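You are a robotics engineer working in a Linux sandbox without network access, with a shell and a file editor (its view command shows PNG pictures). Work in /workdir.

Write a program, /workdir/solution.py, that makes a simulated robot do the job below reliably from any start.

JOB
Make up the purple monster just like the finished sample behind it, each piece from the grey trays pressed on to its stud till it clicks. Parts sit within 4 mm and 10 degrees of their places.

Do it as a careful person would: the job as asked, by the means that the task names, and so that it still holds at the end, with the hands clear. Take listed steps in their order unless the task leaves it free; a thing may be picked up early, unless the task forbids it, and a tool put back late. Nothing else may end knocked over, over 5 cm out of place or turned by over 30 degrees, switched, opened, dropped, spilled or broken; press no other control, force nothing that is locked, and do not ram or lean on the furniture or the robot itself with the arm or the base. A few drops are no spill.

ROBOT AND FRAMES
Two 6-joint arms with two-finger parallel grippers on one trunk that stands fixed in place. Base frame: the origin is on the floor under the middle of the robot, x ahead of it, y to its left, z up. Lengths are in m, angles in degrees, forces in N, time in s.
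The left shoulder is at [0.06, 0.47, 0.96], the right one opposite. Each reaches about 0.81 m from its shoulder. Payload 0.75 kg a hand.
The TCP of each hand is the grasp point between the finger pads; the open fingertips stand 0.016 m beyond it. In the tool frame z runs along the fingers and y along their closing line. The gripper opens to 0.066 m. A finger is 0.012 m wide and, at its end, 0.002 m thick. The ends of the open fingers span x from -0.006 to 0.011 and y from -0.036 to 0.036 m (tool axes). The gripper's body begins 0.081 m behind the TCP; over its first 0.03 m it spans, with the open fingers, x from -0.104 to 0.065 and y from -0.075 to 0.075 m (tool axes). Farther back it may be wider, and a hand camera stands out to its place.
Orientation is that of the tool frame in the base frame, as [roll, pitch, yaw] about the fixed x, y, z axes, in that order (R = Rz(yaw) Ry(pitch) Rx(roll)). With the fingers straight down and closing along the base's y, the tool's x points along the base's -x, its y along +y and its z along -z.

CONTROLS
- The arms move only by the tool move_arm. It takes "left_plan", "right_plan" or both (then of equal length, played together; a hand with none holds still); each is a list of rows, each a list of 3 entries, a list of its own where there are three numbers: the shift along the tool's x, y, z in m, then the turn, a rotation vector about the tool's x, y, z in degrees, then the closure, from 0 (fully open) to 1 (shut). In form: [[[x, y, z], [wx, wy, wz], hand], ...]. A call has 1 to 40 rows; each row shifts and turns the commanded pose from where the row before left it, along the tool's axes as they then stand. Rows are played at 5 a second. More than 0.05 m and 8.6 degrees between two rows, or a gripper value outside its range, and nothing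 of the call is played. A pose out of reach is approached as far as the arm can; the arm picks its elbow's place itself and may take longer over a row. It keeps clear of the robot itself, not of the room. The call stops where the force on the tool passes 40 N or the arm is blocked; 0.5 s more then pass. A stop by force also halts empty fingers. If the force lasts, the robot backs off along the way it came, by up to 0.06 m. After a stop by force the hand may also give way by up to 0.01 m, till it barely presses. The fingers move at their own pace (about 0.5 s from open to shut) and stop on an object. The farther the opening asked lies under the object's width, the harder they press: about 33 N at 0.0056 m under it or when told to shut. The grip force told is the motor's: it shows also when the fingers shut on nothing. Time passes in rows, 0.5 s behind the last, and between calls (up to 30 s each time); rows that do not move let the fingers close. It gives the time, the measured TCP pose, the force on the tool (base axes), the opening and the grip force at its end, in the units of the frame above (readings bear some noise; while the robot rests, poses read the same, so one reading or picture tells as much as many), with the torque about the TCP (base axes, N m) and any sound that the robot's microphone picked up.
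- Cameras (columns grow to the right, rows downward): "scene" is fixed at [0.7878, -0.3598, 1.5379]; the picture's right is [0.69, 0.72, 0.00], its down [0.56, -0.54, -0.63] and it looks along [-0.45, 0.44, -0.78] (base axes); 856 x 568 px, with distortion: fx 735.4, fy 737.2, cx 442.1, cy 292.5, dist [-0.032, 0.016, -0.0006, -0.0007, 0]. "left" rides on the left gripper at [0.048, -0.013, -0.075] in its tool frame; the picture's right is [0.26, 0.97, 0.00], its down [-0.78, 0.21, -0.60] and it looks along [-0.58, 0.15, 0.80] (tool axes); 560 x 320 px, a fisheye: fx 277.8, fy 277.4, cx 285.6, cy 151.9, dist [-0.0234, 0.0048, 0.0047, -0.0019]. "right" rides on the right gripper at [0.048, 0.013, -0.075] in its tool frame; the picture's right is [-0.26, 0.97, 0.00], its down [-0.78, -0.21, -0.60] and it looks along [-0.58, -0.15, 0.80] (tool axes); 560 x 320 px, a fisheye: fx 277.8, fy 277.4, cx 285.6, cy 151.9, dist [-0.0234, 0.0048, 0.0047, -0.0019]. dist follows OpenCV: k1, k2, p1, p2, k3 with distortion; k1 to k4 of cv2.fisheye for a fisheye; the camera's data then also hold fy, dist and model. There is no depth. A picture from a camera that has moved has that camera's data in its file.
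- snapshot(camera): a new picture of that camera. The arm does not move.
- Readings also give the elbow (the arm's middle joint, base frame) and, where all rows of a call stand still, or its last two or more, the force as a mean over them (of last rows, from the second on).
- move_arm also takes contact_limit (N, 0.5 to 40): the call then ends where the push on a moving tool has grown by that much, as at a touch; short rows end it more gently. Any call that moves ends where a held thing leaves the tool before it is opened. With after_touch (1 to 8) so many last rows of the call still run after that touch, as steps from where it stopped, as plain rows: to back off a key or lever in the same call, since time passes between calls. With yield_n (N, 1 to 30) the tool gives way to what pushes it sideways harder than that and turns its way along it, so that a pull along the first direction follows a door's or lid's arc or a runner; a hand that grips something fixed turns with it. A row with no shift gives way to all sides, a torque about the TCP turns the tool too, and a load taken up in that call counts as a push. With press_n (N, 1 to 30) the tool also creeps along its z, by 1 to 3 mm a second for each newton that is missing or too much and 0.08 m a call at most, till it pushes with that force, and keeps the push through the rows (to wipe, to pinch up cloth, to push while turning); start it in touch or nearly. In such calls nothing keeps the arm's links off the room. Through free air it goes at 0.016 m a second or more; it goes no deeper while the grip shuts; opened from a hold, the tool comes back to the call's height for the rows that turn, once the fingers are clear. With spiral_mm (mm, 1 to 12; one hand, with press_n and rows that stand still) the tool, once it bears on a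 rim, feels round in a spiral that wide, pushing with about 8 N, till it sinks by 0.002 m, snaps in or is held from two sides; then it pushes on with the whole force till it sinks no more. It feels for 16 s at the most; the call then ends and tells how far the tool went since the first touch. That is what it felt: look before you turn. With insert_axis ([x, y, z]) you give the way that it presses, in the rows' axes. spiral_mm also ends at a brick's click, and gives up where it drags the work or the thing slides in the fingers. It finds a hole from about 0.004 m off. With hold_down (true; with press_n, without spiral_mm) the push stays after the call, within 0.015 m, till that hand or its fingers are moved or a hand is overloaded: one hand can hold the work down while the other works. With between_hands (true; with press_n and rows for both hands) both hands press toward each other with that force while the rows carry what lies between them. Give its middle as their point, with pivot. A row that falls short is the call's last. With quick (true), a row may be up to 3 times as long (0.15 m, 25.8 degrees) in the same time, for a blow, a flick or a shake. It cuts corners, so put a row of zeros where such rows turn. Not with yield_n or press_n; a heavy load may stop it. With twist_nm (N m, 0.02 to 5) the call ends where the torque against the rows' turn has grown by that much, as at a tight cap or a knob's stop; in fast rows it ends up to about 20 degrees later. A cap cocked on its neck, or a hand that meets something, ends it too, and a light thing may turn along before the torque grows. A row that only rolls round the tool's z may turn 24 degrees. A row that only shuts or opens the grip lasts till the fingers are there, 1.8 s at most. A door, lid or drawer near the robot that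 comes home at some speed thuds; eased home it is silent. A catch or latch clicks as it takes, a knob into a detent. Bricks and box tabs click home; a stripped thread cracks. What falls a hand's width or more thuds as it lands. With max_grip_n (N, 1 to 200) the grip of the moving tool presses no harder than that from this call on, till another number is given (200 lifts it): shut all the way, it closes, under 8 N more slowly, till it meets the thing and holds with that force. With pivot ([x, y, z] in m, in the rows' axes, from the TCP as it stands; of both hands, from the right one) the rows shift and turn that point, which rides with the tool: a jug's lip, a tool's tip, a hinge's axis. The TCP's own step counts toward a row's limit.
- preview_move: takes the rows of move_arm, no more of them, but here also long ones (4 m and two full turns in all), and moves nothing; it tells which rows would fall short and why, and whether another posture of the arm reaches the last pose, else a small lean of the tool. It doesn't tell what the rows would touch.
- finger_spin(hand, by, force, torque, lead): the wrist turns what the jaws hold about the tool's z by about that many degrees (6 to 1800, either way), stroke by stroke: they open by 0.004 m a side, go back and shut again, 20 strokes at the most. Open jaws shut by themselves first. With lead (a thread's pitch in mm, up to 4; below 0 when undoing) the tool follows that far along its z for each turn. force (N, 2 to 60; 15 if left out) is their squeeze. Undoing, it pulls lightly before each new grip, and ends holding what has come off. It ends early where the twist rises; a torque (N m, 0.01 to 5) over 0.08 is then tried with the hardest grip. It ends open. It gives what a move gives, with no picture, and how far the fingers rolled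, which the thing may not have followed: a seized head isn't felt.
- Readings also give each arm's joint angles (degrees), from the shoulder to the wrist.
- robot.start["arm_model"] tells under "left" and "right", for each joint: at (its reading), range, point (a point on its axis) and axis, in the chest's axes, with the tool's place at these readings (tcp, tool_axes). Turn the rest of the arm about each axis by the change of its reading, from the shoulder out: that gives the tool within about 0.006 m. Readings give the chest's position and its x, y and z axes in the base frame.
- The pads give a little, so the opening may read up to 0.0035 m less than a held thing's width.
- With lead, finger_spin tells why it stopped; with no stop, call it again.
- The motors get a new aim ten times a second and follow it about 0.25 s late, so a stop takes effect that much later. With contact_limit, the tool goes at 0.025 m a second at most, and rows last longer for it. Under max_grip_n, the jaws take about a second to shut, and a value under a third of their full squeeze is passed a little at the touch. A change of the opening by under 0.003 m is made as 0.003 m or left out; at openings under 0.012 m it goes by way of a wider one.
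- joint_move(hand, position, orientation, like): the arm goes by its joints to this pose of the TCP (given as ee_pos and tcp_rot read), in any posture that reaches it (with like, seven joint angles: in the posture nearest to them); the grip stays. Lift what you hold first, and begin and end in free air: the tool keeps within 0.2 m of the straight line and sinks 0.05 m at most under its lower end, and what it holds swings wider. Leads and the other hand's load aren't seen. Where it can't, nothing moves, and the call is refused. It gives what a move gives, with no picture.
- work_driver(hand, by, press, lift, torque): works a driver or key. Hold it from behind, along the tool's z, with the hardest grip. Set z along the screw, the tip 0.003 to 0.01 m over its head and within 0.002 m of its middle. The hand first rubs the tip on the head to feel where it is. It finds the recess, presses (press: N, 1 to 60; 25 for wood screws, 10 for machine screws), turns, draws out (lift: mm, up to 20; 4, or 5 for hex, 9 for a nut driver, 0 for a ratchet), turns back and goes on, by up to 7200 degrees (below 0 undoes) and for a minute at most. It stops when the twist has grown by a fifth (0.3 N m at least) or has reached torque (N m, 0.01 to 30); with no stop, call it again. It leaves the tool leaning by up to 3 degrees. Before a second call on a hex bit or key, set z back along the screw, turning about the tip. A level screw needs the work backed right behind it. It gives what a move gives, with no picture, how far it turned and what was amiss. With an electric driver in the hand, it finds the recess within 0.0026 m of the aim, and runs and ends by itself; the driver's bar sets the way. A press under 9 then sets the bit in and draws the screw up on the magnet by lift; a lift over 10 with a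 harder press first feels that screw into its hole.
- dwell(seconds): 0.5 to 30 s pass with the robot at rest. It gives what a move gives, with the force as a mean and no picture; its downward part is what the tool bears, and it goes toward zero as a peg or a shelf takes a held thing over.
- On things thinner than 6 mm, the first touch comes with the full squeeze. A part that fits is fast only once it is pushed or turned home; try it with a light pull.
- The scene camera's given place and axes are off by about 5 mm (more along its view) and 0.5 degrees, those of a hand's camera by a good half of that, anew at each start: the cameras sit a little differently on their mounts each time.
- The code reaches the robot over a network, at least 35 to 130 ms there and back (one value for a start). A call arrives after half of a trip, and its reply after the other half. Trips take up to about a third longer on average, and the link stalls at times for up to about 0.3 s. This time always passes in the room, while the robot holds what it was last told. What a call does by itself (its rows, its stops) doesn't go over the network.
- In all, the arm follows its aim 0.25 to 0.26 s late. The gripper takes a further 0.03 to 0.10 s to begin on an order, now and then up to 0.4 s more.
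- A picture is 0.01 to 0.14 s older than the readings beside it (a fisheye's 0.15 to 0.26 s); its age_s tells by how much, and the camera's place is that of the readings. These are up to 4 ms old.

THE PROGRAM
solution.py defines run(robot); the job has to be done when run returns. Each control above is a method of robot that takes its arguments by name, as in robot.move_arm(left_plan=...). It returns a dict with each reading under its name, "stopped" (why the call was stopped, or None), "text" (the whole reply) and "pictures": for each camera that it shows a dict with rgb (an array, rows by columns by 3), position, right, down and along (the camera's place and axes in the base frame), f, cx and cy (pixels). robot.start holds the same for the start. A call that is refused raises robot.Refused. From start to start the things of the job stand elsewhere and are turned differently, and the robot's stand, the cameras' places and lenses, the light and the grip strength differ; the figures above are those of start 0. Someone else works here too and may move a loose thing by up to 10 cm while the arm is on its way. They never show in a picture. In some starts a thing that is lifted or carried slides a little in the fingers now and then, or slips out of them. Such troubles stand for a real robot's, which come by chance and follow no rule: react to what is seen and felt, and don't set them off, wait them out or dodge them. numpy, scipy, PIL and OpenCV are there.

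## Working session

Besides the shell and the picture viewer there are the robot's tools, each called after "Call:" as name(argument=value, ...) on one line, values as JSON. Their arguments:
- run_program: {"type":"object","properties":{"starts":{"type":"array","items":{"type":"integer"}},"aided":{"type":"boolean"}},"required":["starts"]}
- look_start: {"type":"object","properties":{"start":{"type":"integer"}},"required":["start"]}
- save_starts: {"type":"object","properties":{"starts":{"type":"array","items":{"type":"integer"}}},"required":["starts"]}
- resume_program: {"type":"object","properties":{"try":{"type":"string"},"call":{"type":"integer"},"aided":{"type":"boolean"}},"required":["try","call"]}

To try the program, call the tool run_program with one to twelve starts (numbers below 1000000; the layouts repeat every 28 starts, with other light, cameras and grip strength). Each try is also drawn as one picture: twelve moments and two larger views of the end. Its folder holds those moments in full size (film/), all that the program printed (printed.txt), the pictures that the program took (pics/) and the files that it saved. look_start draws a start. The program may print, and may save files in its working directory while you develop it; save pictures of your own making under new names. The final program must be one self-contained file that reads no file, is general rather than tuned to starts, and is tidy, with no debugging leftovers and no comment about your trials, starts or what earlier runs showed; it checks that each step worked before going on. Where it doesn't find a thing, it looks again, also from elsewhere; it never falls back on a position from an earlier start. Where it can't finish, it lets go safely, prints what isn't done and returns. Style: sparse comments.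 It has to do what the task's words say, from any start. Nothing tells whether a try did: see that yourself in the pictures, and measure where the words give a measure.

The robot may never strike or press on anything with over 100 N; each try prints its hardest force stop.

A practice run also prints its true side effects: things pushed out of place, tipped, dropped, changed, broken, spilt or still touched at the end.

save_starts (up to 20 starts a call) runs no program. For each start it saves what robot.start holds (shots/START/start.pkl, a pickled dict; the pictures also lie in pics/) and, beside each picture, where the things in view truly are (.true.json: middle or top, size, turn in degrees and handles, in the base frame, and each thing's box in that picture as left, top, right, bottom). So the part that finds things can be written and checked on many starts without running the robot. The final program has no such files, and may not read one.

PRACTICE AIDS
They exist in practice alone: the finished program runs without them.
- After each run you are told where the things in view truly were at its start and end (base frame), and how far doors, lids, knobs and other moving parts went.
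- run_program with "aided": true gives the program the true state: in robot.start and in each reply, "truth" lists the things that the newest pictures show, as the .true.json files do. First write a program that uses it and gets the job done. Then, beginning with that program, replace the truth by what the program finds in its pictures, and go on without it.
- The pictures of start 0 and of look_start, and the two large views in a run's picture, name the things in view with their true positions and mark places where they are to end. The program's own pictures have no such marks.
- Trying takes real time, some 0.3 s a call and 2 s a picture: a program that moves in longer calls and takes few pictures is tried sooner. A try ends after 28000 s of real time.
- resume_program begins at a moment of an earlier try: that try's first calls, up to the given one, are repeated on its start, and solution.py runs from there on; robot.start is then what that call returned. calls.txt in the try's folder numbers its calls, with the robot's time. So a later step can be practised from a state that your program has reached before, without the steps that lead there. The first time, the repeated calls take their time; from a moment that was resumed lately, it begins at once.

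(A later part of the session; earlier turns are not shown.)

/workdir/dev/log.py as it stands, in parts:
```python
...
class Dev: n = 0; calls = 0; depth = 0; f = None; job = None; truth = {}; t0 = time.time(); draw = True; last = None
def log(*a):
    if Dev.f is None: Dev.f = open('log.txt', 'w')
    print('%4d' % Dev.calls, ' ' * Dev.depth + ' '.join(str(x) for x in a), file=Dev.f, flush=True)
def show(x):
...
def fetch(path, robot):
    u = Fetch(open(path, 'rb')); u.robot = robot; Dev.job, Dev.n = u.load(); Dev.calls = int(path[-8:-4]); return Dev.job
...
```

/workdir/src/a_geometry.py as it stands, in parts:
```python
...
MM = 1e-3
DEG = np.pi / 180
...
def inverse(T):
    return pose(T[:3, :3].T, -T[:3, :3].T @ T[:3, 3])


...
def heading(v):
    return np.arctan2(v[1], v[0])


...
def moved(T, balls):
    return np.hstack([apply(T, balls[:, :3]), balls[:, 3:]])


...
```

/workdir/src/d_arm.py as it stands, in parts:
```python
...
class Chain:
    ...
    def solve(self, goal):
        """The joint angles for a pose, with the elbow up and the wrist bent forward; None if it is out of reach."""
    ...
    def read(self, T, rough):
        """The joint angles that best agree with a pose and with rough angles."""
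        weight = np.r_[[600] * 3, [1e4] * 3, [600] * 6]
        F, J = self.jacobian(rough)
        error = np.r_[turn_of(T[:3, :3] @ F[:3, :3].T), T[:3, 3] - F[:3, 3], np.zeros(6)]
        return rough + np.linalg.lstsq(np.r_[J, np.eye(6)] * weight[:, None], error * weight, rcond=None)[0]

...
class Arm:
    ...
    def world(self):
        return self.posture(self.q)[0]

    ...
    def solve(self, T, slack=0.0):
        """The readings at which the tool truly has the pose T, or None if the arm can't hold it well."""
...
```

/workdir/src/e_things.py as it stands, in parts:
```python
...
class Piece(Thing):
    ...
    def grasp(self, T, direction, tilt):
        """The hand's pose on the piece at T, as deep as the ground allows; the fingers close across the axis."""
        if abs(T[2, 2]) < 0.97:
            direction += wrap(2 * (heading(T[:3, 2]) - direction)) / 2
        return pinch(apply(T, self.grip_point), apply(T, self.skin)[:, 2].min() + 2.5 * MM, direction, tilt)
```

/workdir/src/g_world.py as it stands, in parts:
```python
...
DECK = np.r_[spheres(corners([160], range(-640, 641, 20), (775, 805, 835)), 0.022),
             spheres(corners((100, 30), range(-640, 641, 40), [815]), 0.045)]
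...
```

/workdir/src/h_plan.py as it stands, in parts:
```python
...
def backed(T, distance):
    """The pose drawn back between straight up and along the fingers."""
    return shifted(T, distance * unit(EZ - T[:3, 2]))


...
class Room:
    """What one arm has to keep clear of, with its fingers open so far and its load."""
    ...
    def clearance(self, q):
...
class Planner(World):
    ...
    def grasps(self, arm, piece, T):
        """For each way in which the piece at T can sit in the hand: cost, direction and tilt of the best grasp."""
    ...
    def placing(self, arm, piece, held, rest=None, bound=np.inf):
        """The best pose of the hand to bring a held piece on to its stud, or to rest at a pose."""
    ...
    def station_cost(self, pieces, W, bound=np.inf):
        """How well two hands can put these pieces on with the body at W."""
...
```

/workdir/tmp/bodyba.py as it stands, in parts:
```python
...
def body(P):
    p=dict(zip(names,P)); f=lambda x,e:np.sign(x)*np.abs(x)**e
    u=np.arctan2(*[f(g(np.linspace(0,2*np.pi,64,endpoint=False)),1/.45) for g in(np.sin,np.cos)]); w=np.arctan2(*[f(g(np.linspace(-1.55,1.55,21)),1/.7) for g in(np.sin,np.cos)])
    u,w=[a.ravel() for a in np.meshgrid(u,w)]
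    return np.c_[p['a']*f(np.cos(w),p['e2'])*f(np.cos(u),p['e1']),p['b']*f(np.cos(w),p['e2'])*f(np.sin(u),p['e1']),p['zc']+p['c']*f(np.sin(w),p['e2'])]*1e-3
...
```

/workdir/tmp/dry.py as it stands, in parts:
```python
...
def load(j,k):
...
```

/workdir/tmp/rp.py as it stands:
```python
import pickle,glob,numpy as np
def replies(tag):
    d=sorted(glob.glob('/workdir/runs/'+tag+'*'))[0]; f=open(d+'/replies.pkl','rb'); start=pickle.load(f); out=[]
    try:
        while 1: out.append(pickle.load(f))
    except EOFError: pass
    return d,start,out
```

```bash
cd /workdir && cat src/f_sight.py src/g_world.py dev/log.py dev/dbg.py
```

```text
# ---------------------------------------------------------------- sight

class Sight:
    """Sets the belief by one picture. Parts are (frame, solid, place of the solid in the frame)."""

    def __init__(self, view, camera, parts):
        self.view, self.camera, self.parts = view, camera, parts
        self.belief = camera.belief
        self.support = {}

    def places(self):
        lens = inverse(self.camera.world)
        frames = {frame: lens @ frame.world for frame in {part[0] for part in self.parts}}
        self.placed = [frames[frame] @ place for frame, _, place in self.parts]
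        self.centres = np.array([apply(T, part[1].centre) for part, T in zip(self.parts, self.placed)])
        self.radii = np.array([part[1].radius for part in self.parts])
        return self.placed

    def in_sight(self, index):
        """The stretches of a part's outline that the picture should show."""
        (frame, solid, _), T, centre = self.parts[index], self.placed[index], self.centres[index]
        reach = solid.radius / norm(centre) * self.view.focus[0]
        if not solid.faces(-unit(centre) @ T[:3, :3]) or not self.view.within(self.view.project(centre), -reach):
            return np.zeros((0, 3)), np.zeros((0, 2)), np.zeros((0, 2))
        X, U, N = self.view.outline(solid, T)
        Y = apply(T, X)
        ok = self.view.within(U) & (Y[:, 2] > 0.3 * norm(Y))
        if solid.colours == ('dark',):
            ok &= X[:, 2] > -22 * MM
        gaps = norm(np.cross(unit(centre), self.centres)) - solid.radius * norm(self.centres) / norm(centre)
        for k in np.flatnonzero(gaps < self.radii + 0.005):
            owner, other, _ = self.parts[k]
            if k != index and ok.any() and other.colours != ('grey',):
                back = inverse(self.placed[k])
                soft = other is CUSHION or (owner is frame and other.facing is None)
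                blends = other.colours == ('dark',) or other.colours[:1] == solid.colours[:1]
                ok[ok] = ~other.hides(back[:3, 3], apply(back, Y[ok]), -1.5 * MM if soft else 1 * MM, blends)
        return X[ok], U[ok], N[ok]

    def information(self, frame, X, M, noise, N=None, softness=1e3):
        """The information in points X of a frame that lie on the planes M through the lens."""
        lens, lens_moves = self.linear(self.camera)
        T, moves = self.linear(frame)
        X, M = apply(T, X), M @ lens[:3, :3].T
        scale = self.view.focus[0] / norm(X - lens[:3, 3])
        r = ((X - lens[:3, 3]) * M).sum(1) * scale
        A = np.c_[np.cross(X, M), M] * scale[:, None]
        weight = 1 / (1 + (r / softness) ** 2) / noise ** 2
        if N is not None:
            # An outline may as a whole look a little swollen or shifted.
            weight *= min(1, 60 / len(r))
            A = np.c_[A, 0.6 * noise * N, np.full(len(r), 1.2 * noise)]
        H, g = A.T @ (A * weight[:, None]), A.T @ (weight * r)
        if N is not None:
            K = H[:6, 6:] @ np.linalg.inv(H[6:, 6:] + np.eye(3))
            H, g = H[:6, :6] - K @ H[6:, :6], g[:6] - K @ g[6:]
        J = moves - lens_moves
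        return J.T @ H @ J, J.T @ g, r

    def linear(self, frame):
        if frame not in self.linears:
            self.linears[frame] = frame.linear()
        return self.linears[frame]

    def capture(self, thing):
        """Finds a thing near where it should be; returns how well it shows there, or None if it is out of sight."""
        self.places()
        self.linears = {}
        index = [k for k, (frame, solid, _) in enumerate(self.parts) if frame is thing and solid in thing.tokens]
        outlines = [(self.parts[k][1], *self.in_sight(k)) for k in index]
        count = sum(len(U) for _, _, U, _ in outlines)
        size = outlines[0][0].radius / norm(self.centres[index[0]]) * self.view.focus[0]
        if count < np.clip(0.7 * size, 12, 50):
            return None
        outlines = [outline for outline in outlines if len(outline[1]) >= 6]
        middle = np.concatenate([X for _, X, _, _ in outlines]).mean(0)
        at = self.view.project(apply(self.placed[index[0]], middle))
        (lens, lens_moves), (world, moves) = self.linear(self.camera), self.linear(thing)
        M = self.view.planes(np.array([at, at]), np.eye(2)) @ lens[:3, :3].T
        point = apply(world, middle)
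        A = np.c_[np.cross(point, M), M] @ (moves - lens_moves) * self.view.focus[0] / norm(point - lens[:3, 3])
        depth = np.clip(0.15 * size, 2, 10)
        S = A @ self.belief.P @ A.T + (1 + 0.3 * depth) ** 2 * np.eye(2)
        span = np.minimum(3.5 * np.sqrt(np.diag(S)) + 2 * depth, 110)
        shifts = np.stack(np.meshgrid(*[np.linspace(-s, s, 2 * int(min(s, 24)) + 1) for s in span]), -1).reshape(-1, 2)
        few = slice(None, None, 1 + count // 70)
        score = np.mean([self.view.match(solid.colours, U[few], N[few], shifts, min(depth, 2 + len(U) / 12))
                         for solid, _, U, N in outlines], 0)
        surprise = np.einsum('ij,jk,ik->i', shifts, np.linalg.inv(S), shifts)
        best = np.argmax(score - 0.05 * np.log1p(surprise))
        if score[best] > SEEN and (surprise[best] > 8 or np.trace(S) > 30):
            if surprise[best] > 8:
                thing.doubt(6, 8)

            def measure(_):
                self.linears = {}
                return self.information(thing, np.array([middle, middle]), M, 1 + 0.3 * depth)[:2]

            M = self.view.planes(np.array([at, at]) + shifts[best], np.eye(2))
            self.belief.fit(measure, 2)
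        return score[best]

    def refine(self, frames):
        """Fits the outlines of these frames; support then holds for each solid how many points were due and fit."""
        reaches, found = (8, 8, 5, 5, 3, 3), []

        def measure(k):
            if k % 2 == 0:
                self.places()
                found.clear()
                for index, (frame, solid, place) in enumerate(self.parts):
                    if frame in frames and solid.colours:
                        X, U, N = self.in_sight(index)
                        if len(X) >= 4:
                            reach = reaches[k] if solid.facing is None else min(reaches[k], 4)
                            E, ok = self.view.edges(solid.colours, U, N, reach)
                            found.append((frame, solid, apply(place, X[ok]), E[ok], N[ok], len(X)))
            H, g = np.zeros_like(self.belief.P), np.zeros(len(self.belief.P))
            self.support, self.linears = {}, {}
            for frame, solid, X, E, N, due in found:
                self.support[frame, solid] = due, 0
                if len(X) >= max(4, 0.25 * due):
                    dH, dg, r = self.information(frame, X, self.view.planes(E, N), solid.noise, N,
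                                                 solid.noise * reaches[k] / 2)
                    H, g = H + dH, g + dg
                    self.support[frame, solid] = due, (np.abs(r) < 1 + solid.noise).sum()
            return H, g

        self.belief.fit(measure, len(reaches))
        self.found = found

    def agreement(self, thing):
        """The shares of a thing's main outlines and of its marks that fit, where enough of them was due."""
        shares = []
        for mark in (False, True):
            counts = [n for (frame, solid), n in self.support.items()
                      if frame is thing and mark == (solid.facing is not None)]
            due, fit = np.sum(counts + [(0, 0)], 0)
            if due >= (40 if isinstance(thing, Body) else 10):
                shares.append(fit / due)
        return shares

    def ground(self, thing, centre, reach):
        """A level grid of points, their pixels and whether they are in plain sight."""
        offsets = np.arange(-int(reach / thing.cell), int(reach / thing.cell) + 1) * thing.cell
        X = centre + np.stack(np.meshgrid(offsets, offsets, [0]), -1)[:, :, 0]
        Y = apply(inverse(self.camera.world), X)
        U = self.view.project(Y)
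        plain = self.view.within(U, 2) & (Y[..., 2] > 0.4 * norm(Y))
        coarse, ok = Y[::2, ::2], plain[::2, ::2].copy()
        for (frame, solid, _), T in zip(self.parts, self.places()):
            if solid.facing is None and ok.any() and (solid.colours != ('grey',) or isinstance(thing, Tray)):
                back = inverse(T)
                ok[ok] = ~solid.hides(back[:3, 3], apply(back, coarse[ok]), 1.5 * MM, solid is not CUSHION)
        return X, U, plain & np.kron(ok, np.ones((2, 2), bool))[:len(X), :len(X)]

    def locate(self, thing, centre, reach, penalty):
        """Searches a level square for a thing in any of its postures; gives a score and the place of its anchor."""
        extent = 1.5 * max(norm(solid.centre - thing.anchor) + solid.radius for solid in thing.pattern)
        X, U, plain = self.ground(thing, centre, reach + extent)
        toward = unit(self.camera.world[:3, 3] - centre)
        half = int(extent / thing.cell)
        maps = {}
        for colours in {solid.colours for solid in thing.pattern}:
            layers = [sample(field, U) for field in self.view.fields(colours)]
            if colours[0] in ('white', 'black'):
                box = np.ones((int((0.04 if colours[0] == 'white' else 0.014) / thing.cell),) * 2, np.uint8)
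                layers = [np.minimum(cv2.morphologyEx(layer, cv2.MORPH_TOPHAT, box), 1.2) for layer in layers]
            maps[colours] = np.where(plain, np.max(layers, 0), 0.3).astype(np.float32)
        barred = 9.0 * (np.abs(X - centre).max(-1) > reach) + penalty(X)
        best = -np.inf, None, None
        for R in thing.postures:
            score, kernels = -barred, {}
            seen = [solid for solid in thing.pattern if solid.faces(toward @ R)]
            marks = sum(solid.facing is not None for solid in seen)
            for solid in seen:
                P = (solid.points - thing.anchor) @ R.T
                flat = (P - toward * P[:, 2:] / max(toward[2], 0.3))[:, :2] / thing.cell + half
                inner = np.zeros((2 * half + 1,) * 2, np.uint8)
                cv2.fillConvexPoly(inner, cv2.convexHull((flat * 16).astype(np.int32)), 1, shift=4)
                band = 2 * int(np.clip(0.25 * np.sqrt(inner.sum() / np.pi), 2, 4)) + 1
                outer = cv2.dilate(inner, cv2.getStructuringElement(cv2.MORPH_ELLIPSE, (band, band))) - inner
                weight = 1 / (len(seen) - marks) if solid.facing is None else thing.mark_weight / marks
                kernel = weight * (inner / max(inner.sum(), 1) - outer / max(outer.sum(), 1))
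                kernels[solid.colours] = kernels.get(solid.colours, 0) + kernel
                score = score - 0.15 * weight * (solid.facing is not None)
            for colours, kernel in kernels.items():
                score = score + cv2.filter2D(maps[colours], -1, kernel.astype(np.float32))
            if score.max() > best[0]:
                best = score.max(), R, X.reshape(-1, 3)[score.argmax()]
        return best


# ---------------------------------------------------------------- world

BODY_TOP = 0.0428
# The front of the deck that the arms stand on, with room for a hand that is aimed deeper than it goes.
DECK = np.r_[spheres(corners([160], range(-640, 641, 20), (775, 805, 835)), 0.022),
             spheres(corners((100, 30), range(-640, 641, 40), [815]), 0.045)]


class World:
    """What the robot knows of the table, kept up to date by the hands' cameras."""

    def __init__(self, robot):
        self.belief = Belief()
        self.arms = self.left, self.right = [Arm(robot, self.belief, side) for side in ('left', 'right')]
        self.left.other, self.right.other = self.right, self.left
        self.body, self.sample = Body(self.belief), Sample(self.belief)
        self.trays = [Tray(self.belief), Tray(self.belief)]
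        self.pieces = [Piece(self.belief, name) for name in DESIGN]
        self.things = [self.body, self.sample] + self.trays + self.pieces
        self.field, self.backdrop = None, np.zeros((0, 4))
        self.seen = set()

    def fence(self):
        """The table is known to be there, and free of other things, between the trays and the body."""
        outline = np.concatenate([apply(thing.world, thing.solids[0].points) for thing in self.trays + [self.body]])
        ring = outline[ConvexHull(outline[:, :2]).vertices] * [1, 1, 0]
        self.field = Solid(np.r_[ring, ring + 2 * EZ])
        X = corners(range(0, 900, 3), range(-700, 900, 25), [1000 * TABLE_Z]).reshape(300, -1, 3)
        inside = self.field.outside(X) < 0
        far = np.where(inside, X[..., 0], 0).max(0)
        edge = np.c_[maximum_filter1d(far, 5), X[0, :, 1:]][far > 0]
        rows = (0.055, 0.025, 0.025), (0.11, 0.025, 0.045), (0.27, 0.1, 0.1)
        self.backdrop = np.concatenate([spheres(edge + [back, 0, up], radius) for back, up, radius in rows])

    def ground(self, X):
        on_tray = np.any([tray.beyond(X) < 0 for tray in self.trays if tray.known], 0)
        return np.where(on_tray, TRAY_Z, TABLE_Z)

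    def obstacles(self, *without):
        """Spheres of all that stands on the table, but for these things and what they bear."""
        things = [t for t in self.things if t.known and t not in without and t.parent not in self.arms + list(without)]
        return np.concatenate([DECK, self.backdrop] + [moved(thing.world, thing.balls) for thing in things])

    def sight(self, arm, view):
        parts = [(thing, solid, pose()) for thing in self.things if not thing.missing for solid in thing.solids]
        parts += [(hand, solid, pose(p=offset)) for hand in self.arms for solid, offset in hand_parts(hand.width)]
        return Sight(view, arm.camera, parts + [(arm.other, solid, pose()) for solid in HOUSING])

    def check_load(self, arm):
        piece = arm.load
        if isinstance(piece, Piece) and arm.width < piece.width - 6 * MM:
            piece.drop()
            arm.load = None
            raise Trouble(f'the {piece.name} slipped out')

    def look(self, arm, *needed):
        """Takes a picture and goes by it; the needed things have to be about where they were."""
        self.check_load(arm)
        view = arm.look()
        self.sight(arm, view).refine([arm])
        before = [thing.world for thing in needed]
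        for thing in self.things:
            thing.doubt(0.15, 0.2)
        self.settle(arm, view, self.things)
        for thing in self.things:
            if thing.known and thing.lost:
                self.spot(arm, view, thing, thing.middle, 0.13)
        for thing, T in zip(needed, before):
            if thing.missing or np.any(np.greater(apart(T, thing.world), (0.02, 25 * DEG))):
                raise Trouble(f'the {thing.name} is not where it was')
        return view

    def settle(self, arm, view, things):
        """Fits these things to a picture; loose ones that it does not show where they should be are lost."""
        sight, lens = self.sight(arm, view), arm.camera.world[:3, 3]
        things = [t for t in things if not t.missing and norm(t.middle - lens) < t.sight_range
                  and lens[2] > TABLE_Z + t.least_height]
        saved = self.belief.save()
        scores = {thing: sight.capture(thing) for thing in things}
        sight.refine([arm] + [t for t in things if scores[t] is not None or t.parent or t is self.body])
        shares = {thing: sight.agreement(thing) for thing in things}
        self.seen = {thing for thing in things if shares[thing] and max(shares[thing]) > 0.4}
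        judge = {thing: min if thing is self.body else max for thing in things}
        wrong = [thing for thing in things if shares[thing] and judge[thing](shares[thing]) < 0.25]
        if wrong:
            self.belief.restore(saved)
            for thing in wrong:
                thing.lost = not thing.parent
                thing.false_places.append(thing.middle)
            self.settle(arm, view, [thing for thing in things if thing not in wrong])
        return scores, shares, sight

    def spot(self, arm, view, thing, centre, reach):
        """Searches a picture for a missing thing around a point; tells whether it was found."""
        def unlikely(X):
            cost = 0.5 * norm((X - centre)[..., :2]) * thing.known
            if isinstance(thing, Piece):
                cost += (self.ground(X) < TRAY_Z) * (0.05 if self.field else 9)
                cost += 0.12 * (self.field.outside(X) > 0.03) if self.field else 0
            return cost + sum(0.06 * (norm((X - p)[..., :2]) < 0.012) for p in thing.false_places[-4:])

        def off_body(X):
            return 9.0 * np.any(np.abs(apply(inverse(self.body.world), X)[..., :2]) > [0.055, 0.07], -1)

        sight, lens = self.sight(arm, view), arm.camera.world[:3, 3]
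        if norm((centre - lens)[:2]) > thing.sight_range + reach - 0.1:
            return False
        levels = [(TRAY_Z if isinstance(thing, Piece) else TABLE_Z, unlikely)]
        if isinstance(thing, Piece) and thing.tumbled and not self.body.missing:
            levels.append((TABLE_Z + BODY_TOP, off_body))
        best = thing.enough, None
        for floor, penalty in levels:
            point = sight.locate(thing, np.r_[centre[:2], floor + thing.height(thing.postures[0])], reach, penalty)[2]
            score, R, point = sight.locate(thing, point, 6 * thing.cell, penalty)
            if score > best[0]:
                height = (self.ground(point) if floor == TRAY_Z else floor) + thing.height(R)
                point = lens + (point - lens) * (height - lens[2]) / (point[2] - lens[2])
                best = score, pose(R, point - R @ thing.anchor)
        if best[1] is not None:
            saved = self.belief.save()
            thing.found_at(best[1])
            self.settle(arm, view, [thing])
            if thing not in self.seen:
                self.belief.restore(saved)
        return not thing.lost

    def read_sample(self, arm, view):
        """Gives pieces that differ only in colour the places that they have on the sample."""
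        def shows(place, piece):
            tip = apply(Sample.MONSTER @ stud_pose(place), 1.7 * piece.anchor)
            point = apply(inverse(arm.camera.world) @ self.sample.world, tip)
            return sample(view.mask(piece.colours[-1]), view.project(point) + NEARBY).mean()

        for a, b in combinations(self.pieces, 2):
            if a.kind == b.kind and a.colours != b.colours:
                if shows(a.place, b) + shows(b.place, a) > shows(a.place, a) + shows(b.place, b) + 0.4:
                    a.place, b.place = b.place, a.place

    def misfit(self, piece):
        """Where a piece's socket is in the frame of its stud."""
        return (inverse(self.body.world @ piece.stud) @ piece.world)[:3, 3]
cv2.setNumThreads(1)
class Dev: n = 0; calls = 0; depth = 0; f = None; job = None; truth = {}; t0 = time.time(); draw = True; last = None
def log(*a):
    if Dev.f is None: Dev.f = open('log.txt', 'w')
    print('%4d' % Dev.calls, ' ' * Dev.depth + ' '.join(str(x) for x in a), file=Dev.f, flush=True)
def show(x):
    if isinstance(x, Thing): return x.name
    if isinstance(x, Arm): return x.side
    if isinstance(x, np.ndarray) and x.shape == (4, 4):
        return '<%.0f %.0f %.0f h%.0f t%.0f>' % (*(x[:3, 3] / MM), heading(-x[:3, 0] if x[2, 2] < 0 else x[:3, 0]) / DEG, np.degrees(np.arccos(min(1, abs(x[2, 2])))))
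    if isinstance(x, (list, tuple)): return '[' + ' '.join(show(y) for y in x[:4]) + ']'
    if isinstance(x, (float, np.floating)): return '%.3g' % x
    if isinstance(x, np.ndarray): return np.array2string(x, precision=3)
    return '' if callable(x) or isinstance(x, View) else str(x)
def trace(cls, name, after=None):
    f = getattr(cls, name)
    def g(self, *a, **k):
        log(name, *[show(x) for x in a]); Dev.depth += 1; t = time.process_time()
        try:
            r = f(self, *a, **k)
            if r is not None and not isinstance(r, View): log('->', show(r), '%.1fs' % (time.process_time() - t))
            if after: after(self, *a)
            return r
        except Trouble as e:
            if not getattr(e, 'told', 0): log('TROUBLE', e); e.told = 1
            raise
        finally: Dev.depth -= 1
    setattr(cls, name, g)
def inhand(j, arm, piece, *a): log('in hand', piece.T[:3, 3] / MM, piece.T[:3, 2], 'w', arm.width)
for n in 'survey find take_hold set_down present hold_down press_on push confirm recover advance route station handle inspect study'.split():
    if hasattr(Job, n): trace(Job, n)
trace(Job, 'pick', inhand)
_settle = World.settle
def settle(self, arm, view, things):
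    r = _settle(self, arm, view, things); Dev.last = r[2]; sc, sh, _ = r
    weak = ['%s %s %s' % (t.name, '-' if sc[t] is None else '%.2f' % sc[t], np.array(sh[t])) for t in sc if (sh[t] and min(sh[t]) < .5) or len(things) == 1]
    if weak: log('  weak:' if len(things) > 1 else '  found:', '; '.join(weak))
    lost = [t.name for t in sc if t.lost]
    if lost: log('  LOST', lost)
    return r
World.settle = settle
_locate = Sight.locate
def locate(self, thing, centre, reach, penalty):
    r = _locate(self, thing, centre, reach, penalty)
    if reach < .04 and r[0] > .35: log('  locate', thing.name, '%.2f' % r[0], r[2] / MM, r[1][:, 2])
    return r
Sight.locate = locate
_look = World.look
def look(self, arm, *needed):
    T0, b0, t = arm.world, self.body.world, time.process_time(); p = arm.load if isinstance(arm.load, Piece) else None; h0 = p.T if p else None; Dev.n += 1; n = Dev.n; Dev.last = None
    try: return _look(self, arm, *needed)
    finally:
        d, e = inverse(T0) @ arm.world, inverse(b0) @ self.body.world
        txt = ' held %s %.1f misfit %s' % ((p.T - h0)[:3, 3] / MM, apart(p.T, h0)[1] / DEG, self.misfit(p) / MM) if p and p.parent is arm else ''
        log('look %d %s %s tool %.1f %.1f body %.1f %.1f%s %.1fs' % (n, arm.side, show(arm.world), norm(d[:3, 3]) / MM, norm(turn_of(d)) / DEG, norm(e[:2, 3]) / MM, turn_of(e)[2] / DEG, txt, time.process_time() - t))
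        if Dev.last and Dev.draw: draw(Dev.last, 'v%03d.jpg' % n)
World.look = look
_arrive = Arm.arrive
def arrive(self, T, direction, point=np.zeros(3), **k):
    c = Dev.calls; r = _arrive(self, T, direction, point, **k); log('arrive', (apply(self.world, point) - apply(T, point)) / MM, Dev.calls - c); return r
Arm.arrive = arrive
_creep = Arm.creep
def creep(self, aims):
    _creep(self, aims)
    if sys._getframe(1).f_code.co_name == 'push': log('pushed', Dev.job.misfit(self.load) / MM, 'F', np.array(self.reply[self.side + '_contact_force']), self.width, self.reply.get('heard', ''))
    if sys._getframe(1).f_code.co_name == 'hold_down': log('held', (apply(self.world, TIP_CORNER)[2] - TABLE_Z - BODY_TOP) / MM, 'F', np.array(self.reply[self.side + '_contact_force']))
Arm.creep = creep
class Spy:
    def __init__(s, robot):
        s.robot, s.start, s.Refused = robot, robot.start, robot.Refused; s.f = open('replies.pkl', 'wb'); pickle.dump(robot.start, s.f)
    def __getattr__(s, name):
        def call(**k):
            r = getattr(s.robot, name)(**k); Dev.calls += 1; keep = dict(r)
            keep['pictures'] = {c: {a: b for a, b in p.items() if a != 'rgb'} for c, p in r.get('pictures', {}).items()}
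            pickle.dump((name, k, keep), s.f); s.f.flush()
            if name == 'joint_move': log('JUMP', k['hand'])
            if r.get('heard') and r['heard'] != 'snap': log('HEARD', r['heard'])
            if r.get('stopped'): log('STOPPED', r['stopped'])
            return r
        return call
_init = Job.__init__
def init(self, robot): _init(self, robot); Dev.job = self
Job.__init__ = init
class Keep(pickle.Pickler):
    def persistent_id(s, o):
        if isinstance(o, Spy): return 'ROBOT'
        return s.names.get(id(o))
class Fetch(pickle.Unpickler):
    def persistent_load(s, n): return s.robot if n == 'ROBOT' else globals()[n]
def keep(job):
    if not isinstance(job.left.robot, Spy): return
    with open('state%04d.pkl' % Dev.calls, 'wb') as f:
        p = Keep(f); p.names = {id(v): k for k, v in globals().items() if isinstance(v, (type, Solid)) and getattr(v, '__module__', '') == Job.__module__}; p.dump((job, Dev.n))
def fetch(path, robot):
    u = Fetch(open(path, 'rb')); u.robot = robot; Dev.job, Dev.n = u.load(); Dev.calls = int(path[-8:-4]); return Dev.job
_advance = Job.advance
def advance(self, piece): keep(self); return _advance(self, piece)
Job.advance = advance
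_run = run
def run(robot):
    try:
        spy = Spy(robot)
        if robot.start['time_s'] > 1:
            job = fetch(open('/workdir/tmp/resume.txt').read().strip(), spy)
            Job.__new__, Job.__init__, Job.survey = staticmethod(lambda c, *a: job), (lambda s, r: None), (lambda s: None)
        _run(spy)
    except Exception: log(traceback.format_exc()); raise
    finally: log('END real %.0f cpu %.0f' % (time.time() - Dev.t0, time.process_time()))


# ---- development helpers
import pickle, time, sys, os, traceback
np.set_printoptions(precision=2, suppress=True, linewidth=200)
def draw(sight, name=None, scale=1.5):
    v = sight.view
    im = cv2.resize((v.rgb[:, :, ::-1] * 255).astype(np.uint8), None, fx=scale, fy=scale)
    sight.places()
    pt = lambda u: tuple(((u + .5) * scale - .5).round().astype(int).tolist())
    for k, (f, s, _) in enumerate(sight.parts):
        if s.colours:
            for u in sight.in_sight(k)[1]: cv2.circle(im, pt(u), 0, (0, 0, 255), -1)
    for f in getattr(sight, 'found', []):
        for u in f[3]: cv2.circle(im, pt(u), 0, (0, 255, 0), -1)
    im = im[::-1, ::-1].copy() if v.fisheye else im
    if name: cv2.imwrite(name, im, [cv2.IMWRITE_JPEG_QUALITY, 88])
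    return im
```

```bash
cd /workdir && cat tmp/sm.py tmp/lg.py tmp/ed.py tmp/fs.py; ls runs | tail -15
```

```text
import sys,re,glob
def summary(path,full=True):
    out=[]; cur=''
    for L in open(path):
        m=re.match(r'\s*(\d+)\s+(.*)',L)
        if not m: continue
        c,t=int(m[1]),m[2]
        if t.startswith('advance') or t.startswith('inspect') or t.startswith('END'): out.append(cur); cur='%d %s:'%(c,t.replace('advance ','') if not t.startswith('inspect') else 'inspect')
        elif t.startswith('look'): n=t.split()[1]; cur=cur.replace('@@',n)
        elif t.startswith('take_hold'): cur+=' drag' if 'body' in t else ' '+t.split()[1][0].upper()+'pick@@'
        elif t.startswith('set_down'): cur+=' down'
        elif t.startswith('find'): cur+=' FIND '+t[5:]
        elif t.startswith('study'): cur+=' study'
        elif t.startswith('push '): cur+=' |'
        elif t.startswith('pushed'):
            g=re.findall(r'-?\d+\.\d*',t); cur+='%.1f%s '%(float(g[2]),'S' if 'snap' in t else '')
        elif t.startswith('TROUBLE'): cur+=' !!'+t[8:]+'(%d)'%c
        elif t.startswith('LOST'): cur+=' LOST@@'+t[5:].replace("'",'')
        elif t.startswith(('HEARD','STOPPED','Traceback')): cur+=' '+t[:60]+'(%d)'%c
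        elif t.startswith('JUMP') and c>5: cur+=' J'
    out.append(cur); return [o for o in out if o]
if __name__=='__main__':
    for d in sorted(glob.glob('/workdir/runs/'+sys.argv[1]+'*')):
        print('==',d.split('/')[-1])
        for o in summary(d+'/log.txt'):
            if len(sys.argv)<3 or re.search(r'!!|HEARD|STOPPED|Trace|END|\|.*\|| J',o): print(o[:330])
import sys,re,glob
d=sorted(glob.glob('/workdir/runs/'+sys.argv[1]+'*'))[0]
for r in sys.argv[2:]:
    a,b=map(int,r.split('-'))
    for L in open(d+'/log.txt'):
        m=re.match(r'\s*(\d+)\s+(.*)',L)
        if m and a<=int(m[1])<=b and not m[2].startswith(('locate','->','push ','take_hold','route')):
            t=re.sub(r'(\d\.\d)\d+',r'\1',re.sub(r'\s+',' ',m[2])) if not m[2].startswith(('weak','found')) else re.sub(r'\s+',' ',m[2])
            print(m[1],re.sub(r' \d+\.\ds$','',t).replace('[ ','[').replace(' ]',']')[:170])
    print()
def sub(p,a,b):
    p='/workdir/'+p; s=open(p).read(); assert s.count(a)==1,(p,a,s.count(a)); open(p,'w').write(s.replace(a,b))
import sys,re,glob
from rp import *
for d in sorted(glob.glob('/workdir/runs/'+sys.argv[1]+'*')):
    d,s,R=replies(d.split('/')[-1]); name=''; calls=[]
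    for L in open(d+'/log.txt'):
        w=L.split()
        if w[1:2]==['press_on']: name=' '.join(w[2:])[:18]; held=None
        if w[1:2]==['held']: held=np.array(R[int(w[0])-1][2]['right_contact_force']); p0=np.array(R[int(w[0])-1][2]['right_ee_pos'])
        if w[1:2]==['push']: calls=[]; side=w[2]
        if w[1:2]==['pushed']: calls.append(int(w[0]))
        if (w[1:2]==['pushed'] and 'snap' in L or w[1:2]==['STOPPED']) and len(calls)>1 and (held is not None or len(sys.argv)>2):
            r=R[calls[-2]-1][2]; F=np.array(r[side+'_contact_force'])
            print(d[-7:],name.ljust(18),len(calls),'push',F.round().astype(int),*(['hold',held.round().astype(int),np.round(r['right_contact_force']).astype(int),'moved',(1000*(r['right_ee_pos']-p0)).round(1)] if held is not None else []))
018_start4
018_start5
018_start6
018_start7
018_start8
018_start9
019_start3
020_start3
021_start0
021_start1
021_start11
021_start12
021_start2
021_start5
rep
```

```bash
cd /workdir && cat tmp/dry.py tmp/replib.py | head -150
```

```text
import sys,os,pickle
os.environ['OMP_NUM_THREADS']=os.environ['OPENBLAS_NUM_THREADS']='1'
src=''.join(open(p).read() for p in sorted(__import__('glob').glob('/workdir/src/*.py'))+['/workdir/dev/dbg.py','/workdir/dev/log.py'])
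open('/workdir/tmp/drylib%d.py'%os.getpid(),'w').write(src); exec(compile(src,'/workdir/tmp/drylib%d.py'%os.getpid(),'exec'))
class Fake:
    def __init__(s,k): s.start=pickle.load(open(f'/workdir/shots/{k}/start.pkl','rb'))
def follow(s,path,opening=None):
    s.q=s.aim=path[-1]; s.parked=False; Dev.calls+=1
    if opening is not None: s.width=opening
def play(s,aims,opening=None,still=0):
    Dev.calls+=1
    if opening==0:
        p=min([p for p in Dev.job.pieces if not p.fixed],key=lambda p:norm(p.middle-s.world[:3,3])); s.width=p.width-.0013 if norm(p.middle-s.world[:3,3])<.03 else .005
    elif opening is not None: s.width=opening
def arrive(s,T,*a,**k): s.q=s.aim=s.reach(T); Dev.calls+=2; return 0
Arm.follow=follow; Arm.play=play; Arm.arrive=arrive; Arm.creep=lambda s,a:None; Arm.jump=lambda s,q:setattr(s,'in_step',True); World.look=lambda s,arm,*n:None
def push(s,arm,piece): log('push at',show(arm.world),np.degrees(arm.q).round()); arm.clicked=True; return True
Job.push=push
_lg=Job.let_go; rng=np.random.default_rng(0)
def let_go(s,arm):
    t=arm.load; _lg(s,arm)
    if t is s.body: t.T=t.T@pose(turn(EZ*rng.normal()*2.5*DEG),np.r_[rng.normal(size=2)*.002,0])
Job.let_go=let_go
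def load(j,k):
    T=pickle.load(open(f'/workdir/tmp/lay{k}.pkl','rb')); get=lambda n:[t for t in T if n in t['name'] and t['centre'][2]<.79]
    def flat(t,c,yaw): t.found_at(pose(turn(EZ*yaw*DEG),[c[0],c[1],TABLE_Z]))
    b=get('monster body')[0]; flat(j.body,b['centre'],b['yaw']); s=[t for t in T if 'finished' in t['name']]
    flat(j.sample,*((s[0]['centre'],s[0]['yaw']+90) if s else (np.array(b['centre'])+[.15,0,0],0)))
    used=set()
    for p in j.pieces:
        c=[t for t in get(p.name if p.kind in CUFFS else 'monster belly button' if p.kind=='button' else 'monster '+p.kind) if tuple(np.round(t['centre'],2)) not in used][0]; used.add(tuple(np.round(c['centre'],2)))
        R=turn(EZ*c['yaw']*DEG)@turn(-EX*c['tilt']*DEG); 
        if p.kind=='horn' and R[1,2]>-.5: R=turn(EZ*(c['yaw']+180)*DEG)@turn(EY*90*DEG)
        p.found_at(p.resting(R,np.r_[c['centre'][:2],TRAY_Z]))
    leg=get('leg')[0]; yaw=leg['yaw']; c=np.mean([t['centre'] for t in get('-footed')+get('-handed')],0)+level((yaw+90)*DEG)*.03; flat(j.trays[0],c,yaw)
    ft=get('face tray'); flat(j.trays[1],*((ft[0]['centre'],ft[0]['yaw']) if ft else (np.mean([p.middle for p in j.pieces if p.on_top or p.kind=='ear'],0),get('monster nose')[0]['yaw'])))
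    j.fence()
if __name__=='__main__':
  for k in map(int,sys.argv[1:]):
    Dev.f=open(f'/workdir/tmp/dry{k}.txt','w'); Dev.calls=0; t0=time.time(); j=Job(Fake(k)); load(j,k); j.survey=lambda:None; j.inspect=lambda:[]
    import io,contextlib,collections; out=io.StringIO()
    try:
        with contextlib.redirect_stdout(out): j.work()
    except Exception: traceback.print_exc()
    Dev.f.flush(); L=open(f'/workdir/tmp/dry{k}.txt').read()
    print(k,'left over',[p.name for p in j.pieces if not p.fixed],'drags',L.count('handle'),'relays',L.count('set_down'),'right',L.count('press_on right'),'%.0fs'%(time.time()-t0),dict(collections.Counter(out.getvalue().splitlines())),flush=True)
import atexit; atexit.register(os.remove,"/workdir/tmp/drylib%d.py"%os.getpid())
"""Builds the purple monster from the pieces in the grey trays."""
from contextlib import suppress
from functools import cached_property, partial
from itertools import combinations, product

import cv2
import numpy as np
from scipy.spatial import ConvexHull
from scipy.spatial.distance import cdist
from scipy.spatial.transform import Rotation

MM = 1e-3
DEG = np.pi / 180
EX, EY, EZ = np.eye(3)
DOWN = np.diag([-1.0, 1.0, -1.0])
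TABLE_Z = 0.75
TRAY_Z = 0.754


# ---------------------------------------------------------------- geometry

def norm(v):
    return np.linalg.norm(v, axis=-1)


def unit(v):
    return v / (norm(v)[..., None] + 1e-12)


def turn(vector):
    return cv2.Rodrigues(np.asarray(vector, float))[0]


def turn_of(R):
    return Rotation.from_matrix(R[:3, :3]).as_rotvec()


def pose(R=np.eye(3), p=(0, 0, 0)):
    T = np.eye(4)
    T[:3, :3], T[:3, 3] = R, p
    return T


def inverse(T):
    return pose(T[:3, :3].T, -T[:3, :3].T @ T[:3, 3])


def apply(T, X):
    return np.asarray(X) @ T[:3, :3].T + T[:3, 3]


def shifted(T, offset):
    return pose(T[:3, :3], T[:3, 3] + offset)


def adjoint(T):
    A = np.zeros((6, 6))
    A[:3, :3] = A[3:, 3:] = T[:3, :3]
    A[3:, :3] = np.cross(T[:3, 3], T[:3, :3].T).T
    return A


def axes_along(z):
    """A rotation whose z axis is z and whose y axis is level."""
    y = unit(np.cross(EZ, z)) if abs(z[2]) < 0.999 else EY
    x = unit(np.cross(y, z))
    return np.c_[x, np.cross(z, x), z]


def lean(direction, tilt):
    """The hand with its fingers tilted from straight down toward a direction, which its camera looks along too."""
    return turn(EZ * direction) @ turn(-EY * tilt) @ DOWN


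def heading(v):
    return np.arctan2(v[1], v[0])


def level(angle):
    return np.array([np.cos(angle), np.sin(angle), 0])


def wrap(angle):
    return (angle + np.pi) % (2 * np.pi) - np.pi


def swing(axis, a, b):
    """The angle about an axis that takes a toward b."""
    return np.arctan2(np.linalg.det([axis, a, b]), a @ b - (axis @ a) * (axis @ b))


def aligned(R, own, wanted):
    """The rotation nearest to R that turns its own direction into the wanted one."""
    normal = unit(np.cross(R @ own, wanted) + 1e-9 * R[:, 1])
    return turn(normal * swing(normal, R @ own, wanted)) @ R


def between(A, B, share):
    R = turn(turn_of(B[:3, :3] @ A[:3, :3].T) * share) @ A[:3, :3]
    return pose(R, A[:3, 3] + (B[:3, 3] - A[:3, 3]) * share)


def apart(A, B):
```

```bash
cd /workdir/tmp && python sm.py 021_start0; python sm.py 021_start2; ls ../runs/021_start0 | grep state | tr '\n' ' '
```

```text
== 021_start0
26 red-handed arm: drag !!no hand can take the red-handed arm(41)
43 red-handed arm: !!no hand can take the red-handed arm(43)
45 red-handed arm: !!no hand can take the red-handed arm(45)
47 red-handed arm: !!no hand can take the red-handed arm(47)
49 red-handed arm: !!no hand can take the red-handed arm(49)
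51 red-handed arm: !!no hand can take the red-handed arm(51)
53 red-handed arm: !!no hand can take the red-handed arm(53)
55 second ear: Rpick15 down
75 second ear: Lpick20 |3.1 2.1 0.8 0.5 -0.4 -1.6 -2.4 -3.8S 
111 first horn: drag Lpick31 |3.4 1.2 1.0 0.7 0.5 -0.1 -0.3 -1.6S 
162 second horn: Lpick39 |2.5 1.5 1.0 0.6 0.3 0.3 -0.2 -1.6S 
199 yellow-handed arm: drag Lpick50 |6.2 2.6 2.2 2.0 1.7 1.1 0.0S 
246 first ear: Rpick58 down
267 first ear: Lpick63 down
289 first ear: Lpick68 |5.8 5.5 1.1 0.7 0.3 -0.5 -1.9S 
328 red-footed leg: drag Lpick79 |4.2 2.8 2.6 2.3 2.2 2.0 1.6  STOPPED stopped in row 4 (right hand): the force on the tool(377) !!the left arm stopped: stopped in row 4 (right hand): the force on the tool passed its limit at 45 N (the readings are from after the stop); the commanded pose is now the measured one(377)
385 yellow-footed leg: Lpick86 J J |3.8 2.1 1.9 1.7 1.5 1.2 0.9 0.6 -0.4S 
424 inspect:
431 red-handed arm: drag Lpick100 |6.8 2.4 2.0 1.6 1.0 0.4 -0.1 -1.9S 
479 inspect:
486 blue button: Lpick111 |5.5 1.1 0.9 0.8 0.1S 
515 orange button: Rpick118 down
534 orange button: Lpick123 |7.2 6.6 1.8 1.0 -0.4S 
563 nose: Rpick130 down
582 nose: Lpick135 |2.7 1.2 0.8 -0.2S 
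611 big eye: Rpick142 down
629 big eye: Lpick147 |2.6 1.1 0.9 -0.2S 
657 first small eye: Lpick154 |1.8 1.0 0.7 -0.1S 
682 second small eye: Rpick161 down
701 second small eye: Lpick166 |3.6 0.8 0.4 -0.4S 
729 inspect:
738 END real 1304 cpu 136:
== 021_start2
24 yellow-handed arm: drag LOST13[second small eye] Lpick14 |3.8 2.8 2.7 2.5 2.4 1.5S 
74 first ear: Rpick22 LOST22[second ear] down
93 first ear: Lpick27 |3.9 2.3 1.5 1.2 1.1 0.3S 
129 first horn: drag Lpick38 |4.3 1.1 0.9 0.6 0.6 0.3 -0.7S 
179 second horn: Lpick46 |4.5 1.1 1.0 0.9 0.7 0.5 0.4 -0.5S 
216 red-handed arm: drag LOST54[first small eye] LOST55[orange button] Lpick57 |2.8 2.8 2.6 2.4 2.3 1.1S 
263 second ear: Lpick65 |5.6 1.8 1.5 0.6 -0.5 -1.6 -3.2S 
298 red-footed leg: drag LOST75[first small eye] Lpick76 |3.7 2.5 2.1 1.6 -0.1S 
348 yellow-footed leg: Lpick85 |3.6 1.9 1.5 0.9 0.5 -0.8S 
382 inspect:
387 blue button: Lpick95 |3.3 1.1 0.2S 
410 orange button: FIND orange button Rpick103 down
431 orange button: Lpick108 |1.9 0.9S 
455 nose: Rpick115 down
475 nose: Lpick120 LOST123[first small eye] |2.3 1.1 0.8 -0.1S 
500 big eye: Rpick127 down
520 big eye: Lpick132 |5.0 1.6 1.4 0.5S 
552 first small eye: FIND first small eye Lpick141 |4.3 2.6 1.5S 
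582 second small eye: Lpick148 |1.9 1.2 1.0 0.2S 
610 inspect:
617 END real 1149 cpu 127:
state0026.pkl state0043.pkl state0045.pkl state0047.pkl state0049.pkl state0051.pkl state0053.pkl state0055.pkl state0075.pkl state0111.pkl state0162.pkl state0199.pkl state0246.pkl state0267.pkl state0289.pkl state0328.pkl state0385.pkl state0431.pkl state0486.pkl state0515.pkl state0534.pkl state0563.pkl state0582.pkl state0611.pkl state0629.pkl state0657.pkl state0682.pkl state0701.pkl 
```

```bash
cd /workdir/tmp && cat > st.py <<'EOF'
import sys,os,pickle
os.environ['OMP_NUM_THREADS']=os.environ['OPENBLAS_NUM_THREADS']='1'
src=''.join(open(p).read() for p in sorted(__import__('glob').glob('/workdir/src/*.py'))+['/workdir/dev/dbg.py','/workdir/dev/log.py'])
open('/workdir/tmp/stlib.py','w').write(src); exec(compile(src,'/workdir/tmp/stlib.py','exec'))
Dev.f=sys.stdout
def state(run,n): return fetch('/workdir/runs/%s/state%04d.pkl'%(run,n),None)
EOF
cat > q1.py <<'EOF'
exec(open('st.py').read())
j=state('021_start0',43); p=[p for p in j.pieces if p.name=='red-handed arm'][0]
print(show(j.body.world), show(p.world), p.world[:3,2])
S=j.body.world@p.stud; print(S[:3,3],heading(S[:3,2])/DEG)
print('station_cost',j.station_cost([p],j.body.world))
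for arm in j.arms:
    g=j.grasps(arm,p,p.world); print(arm.side,[(round(c,1),round(d/DEG),round(t/DEG)) for c,d,t in g])
    for c,*gr in g[:12]:
        held=inverse(p.grasp(p.world,*gr))@p.world
        print('  ',round(gr[0]/DEG),round(gr[1]/DEG),held[:3,2],j.placing(arm,p,held)[0])
EOF
python q1.py
```

```text
<439 150 750 h60 t0> <433 509 764 h-5 t88> [ 1.   -0.09 -0.04]
[0.48 0.19 0.77] 59.543576771513
station_cost 2.5818565850412143
left []
right []
```

```bash
cd /workdir/tmp && cat > q1.py <<'EOF'
exec(open('st.py').read())
j=state('021_start0',43); p=[p for p in j.pieces if p.name=='red-handed arm'][0]
for t in j.things: print(t.name,show(t.world),t.world[:3,2])
arm=j.left
T=p.world
for d in heading(T[:3,2])+np.array([0,np.pi]):
  for tilt in (0,20,45):
    G=p.grasp(T,d,tilt*DEG); q=arm.solve(G); q2=arm.solve(backed(G,.06))
    if q is None: print(d/DEG,tilt,'no ik'); continue
    out={}
    for name,b in [('deck',DECK),('back',j.backdrop)]+[(t.name,moved(t.world,t.balls)) for t in j.things if t is not p]:
        c=Room(arm,p.width+12*MM,b).clearance(q)
        if c<.006: out[name]=round(c/MM,1)
    print(round(d/DEG),tilt,np.degrees(q).round(),q2 is not None,out)
EOF
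python q1.py
```

```text
body <439 150 750 h60 t0> [0. 0. 1.]
sample <668 270 750 h1 t0> [-0.  0.  1.]
tray <476 505 750 h91 t0> [0. 0. 1.]
tray <455 -98 750 h93 t0> [0. 0. 1.]
yellow-handed arm <420 424 764 h11 t90> [1.   0.02 0.  ]
red-handed arm <433 509 764 h-5 t88> [ 1.   -0.09 -0.04]
red-footed leg <418 588 767 h1 t88> [ 1.    0.03 -0.03]
yellow-footed leg <419 479 767 h-30 t89> [ 1.    0.02 -0.01]
first horn <528 485 764 h-79 t90> [ 0.01 -1.    0.  ]
second horn <526 580 764 h-71 t90> [ 0.01 -1.    0.  ]
first ear <480 -73 767 h9 t89> [ 1.    0.09 -0.02]
second ear <478 -13 766 h0 t88> [ 0.99  0.1  -0.03]
blue button <414 -71 754 h0 t0> [-0.  0.  1.]
orange button <419 -181 754 h2 t0> [-0.  0.  1.]
nose <496 -127 754 h-2 t0> [0. 0. 1.]
big eye <500 -182 754 h0 t0> [-0.  0.  1.]
first small eye <411 -16 754 h0 t0> [-0.  0.  1.]
second small eye <417 -126 754 h-1 t0> [-0.  0.  1.]
-5 0 [ -6.  29. 109.   6.  41.  -9.] True {'yellow-footed leg': np.float64(-10.6)}
-5 20 [ -8.  23. 125.  25.  12. -30.] True {'yellow-footed leg': np.float64(-9.8)}
-4.926670875151295 45 no ik
175.0733291248487 0 no ik
175.0733291248487 20 no ik
175.0733291248487 45 no ik
```

```bash
cd /workdir/tmp && python - <<'EOF'
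import pickle
T=pickle.load(open('lay0.pkl','rb'))
for t in T:
    if any(k in t['name'] for k in ('arm','leg','horn')) and t['centre'][2]<.79: print(t['name'],t['centre'],t['yaw'],t['tilt'])
EOF
grep -n "arm" ../runs/021_start0/log.txt | head -20; python lg.py 021_start0 0-26 | head -60
```

```text
monster horn [0.533, 0.548, 0.765] 86.0 90
monster yellow-handed arm [0.451, 0.414, 0.764] -90.0 90
monster red-footed leg [0.454, 0.579, 0.767] -90.0 90
monster horn [0.533, 0.453, 0.765] 86.0 90
monster red-handed arm [0.452, 0.524, 0.764] -90.0 90
monster yellow-footed leg [0.453, 0.469, 0.767] -90.0 90
16:  15    locate yellow-handed arm 0.87 [444.95 427.84 764.6 ] [1. 0. 0.]
17:  15    found: yellow-handed arm 0.95 [0.94]
18:  15    locate red-handed arm 0.79 [443.45 535.84 764.6 ] [1. 0. 0.]
19:  15    found: red-handed arm 0.93 [0.94 1.  ]
55:  26 advance red-handed arm
56:  26  present red-handed arm
57:  26   station [red-handed arm second ear]
66:  41   station [red-handed arm second ear]
67:  41  route red-handed arm
68:  41   TROUBLE no hand can take the red-handed arm
70:  43 advance red-handed arm
71:  43  present red-handed arm
72:  43   station [red-handed arm second ear]
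73:  43  route red-handed arm
74:  43   TROUBLE no hand can take the red-handed arm
76:  45 advance red-handed arm
77:  45  present red-handed arm
78:  45   station [red-handed arm second ear]
79:  45  route red-handed arm
80:  45   TROUBLE no hand can take the red-handed arm
0 survey
1 JUMP right
3 JUMP left
5 look 1 left <281 218 1101 h-0 t0> tool 0.0 0.0 body 0.0 0.0
5 found: body 0.97 [0.94 0.84]
5 found: sample 0.82 [0.85]
7 look 2 left <503 305 991 h-69 t0> tool 6.5 0.3 body 6.3 0.0
9 look 3 left <486 278 923 h-24 t11> tool 1.4 0.5 body 0.3 -0.2
11 look 4 left <487 237 989 h21 t0> tool 1.7 0.2 body 1.4 0.0
13 look 5 left <394 566 1081 h-0 t0> tool 1.0 0.3 body 0.7 -0.1
13 found: tray 1.00 [0.99]
15 look 6 left <406 488 1011 h5 t1> tool 1.1 0.1 body 0.7 0.0
15 found: yellow-handed arm 0.95 [0.94]
15 found: red-handed arm 0.93 [0.94 1.]
15 found: red-footed leg 0.96 [0.93 0.83]
15 found: yellow-footed leg 0.96 [0.93 0.83]
15 found: first horn 1.00 [1.]
15 found: second horn 1.00 [1.]
18 look 7 right <422 141 932 h62 t44> tool 23.5 5.0 body 2.7 -0.1
20 look 8 right <468 166 843 h56 t61> tool 2.2 0.5 body 0.7 -0.2
22 look 9 right <340 -34 1052 h-1 t10> tool 0.3 0.2 body 0.1 0.0
22 found: tray 1.00 [1.]
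24 look 10 right <385 -80 1005 h-2 t1> tool 1.3 0.1 body 0.2 0.0
24 found: first ear 0.96 [0.96 0.42]
24 found: blue button 1.00 [1.]
24 found: orange button 1.00 [1.]
24 found: nose 1.00 [1.]
24 found: first small eye 1.00 [1. 1.]
24 found: second small eye 0.99 [1. 1.]
24 found: big eye 0.99 [1.]
26 look 11 right <397 -30 969 h2 t1> tool 0.3 0.1 body 0.2 0.0
26 found: second ear 0.99 [0.97 0.43]
26 advance red-handed arm
26 present red-handed arm
26 station [red-handed arm second ear]
26 handle [<533 260 750 h9 t0> <525 251 750 h13 t0> <517 242 750 h17 t0> <509 233 750 h22 t0>]
```

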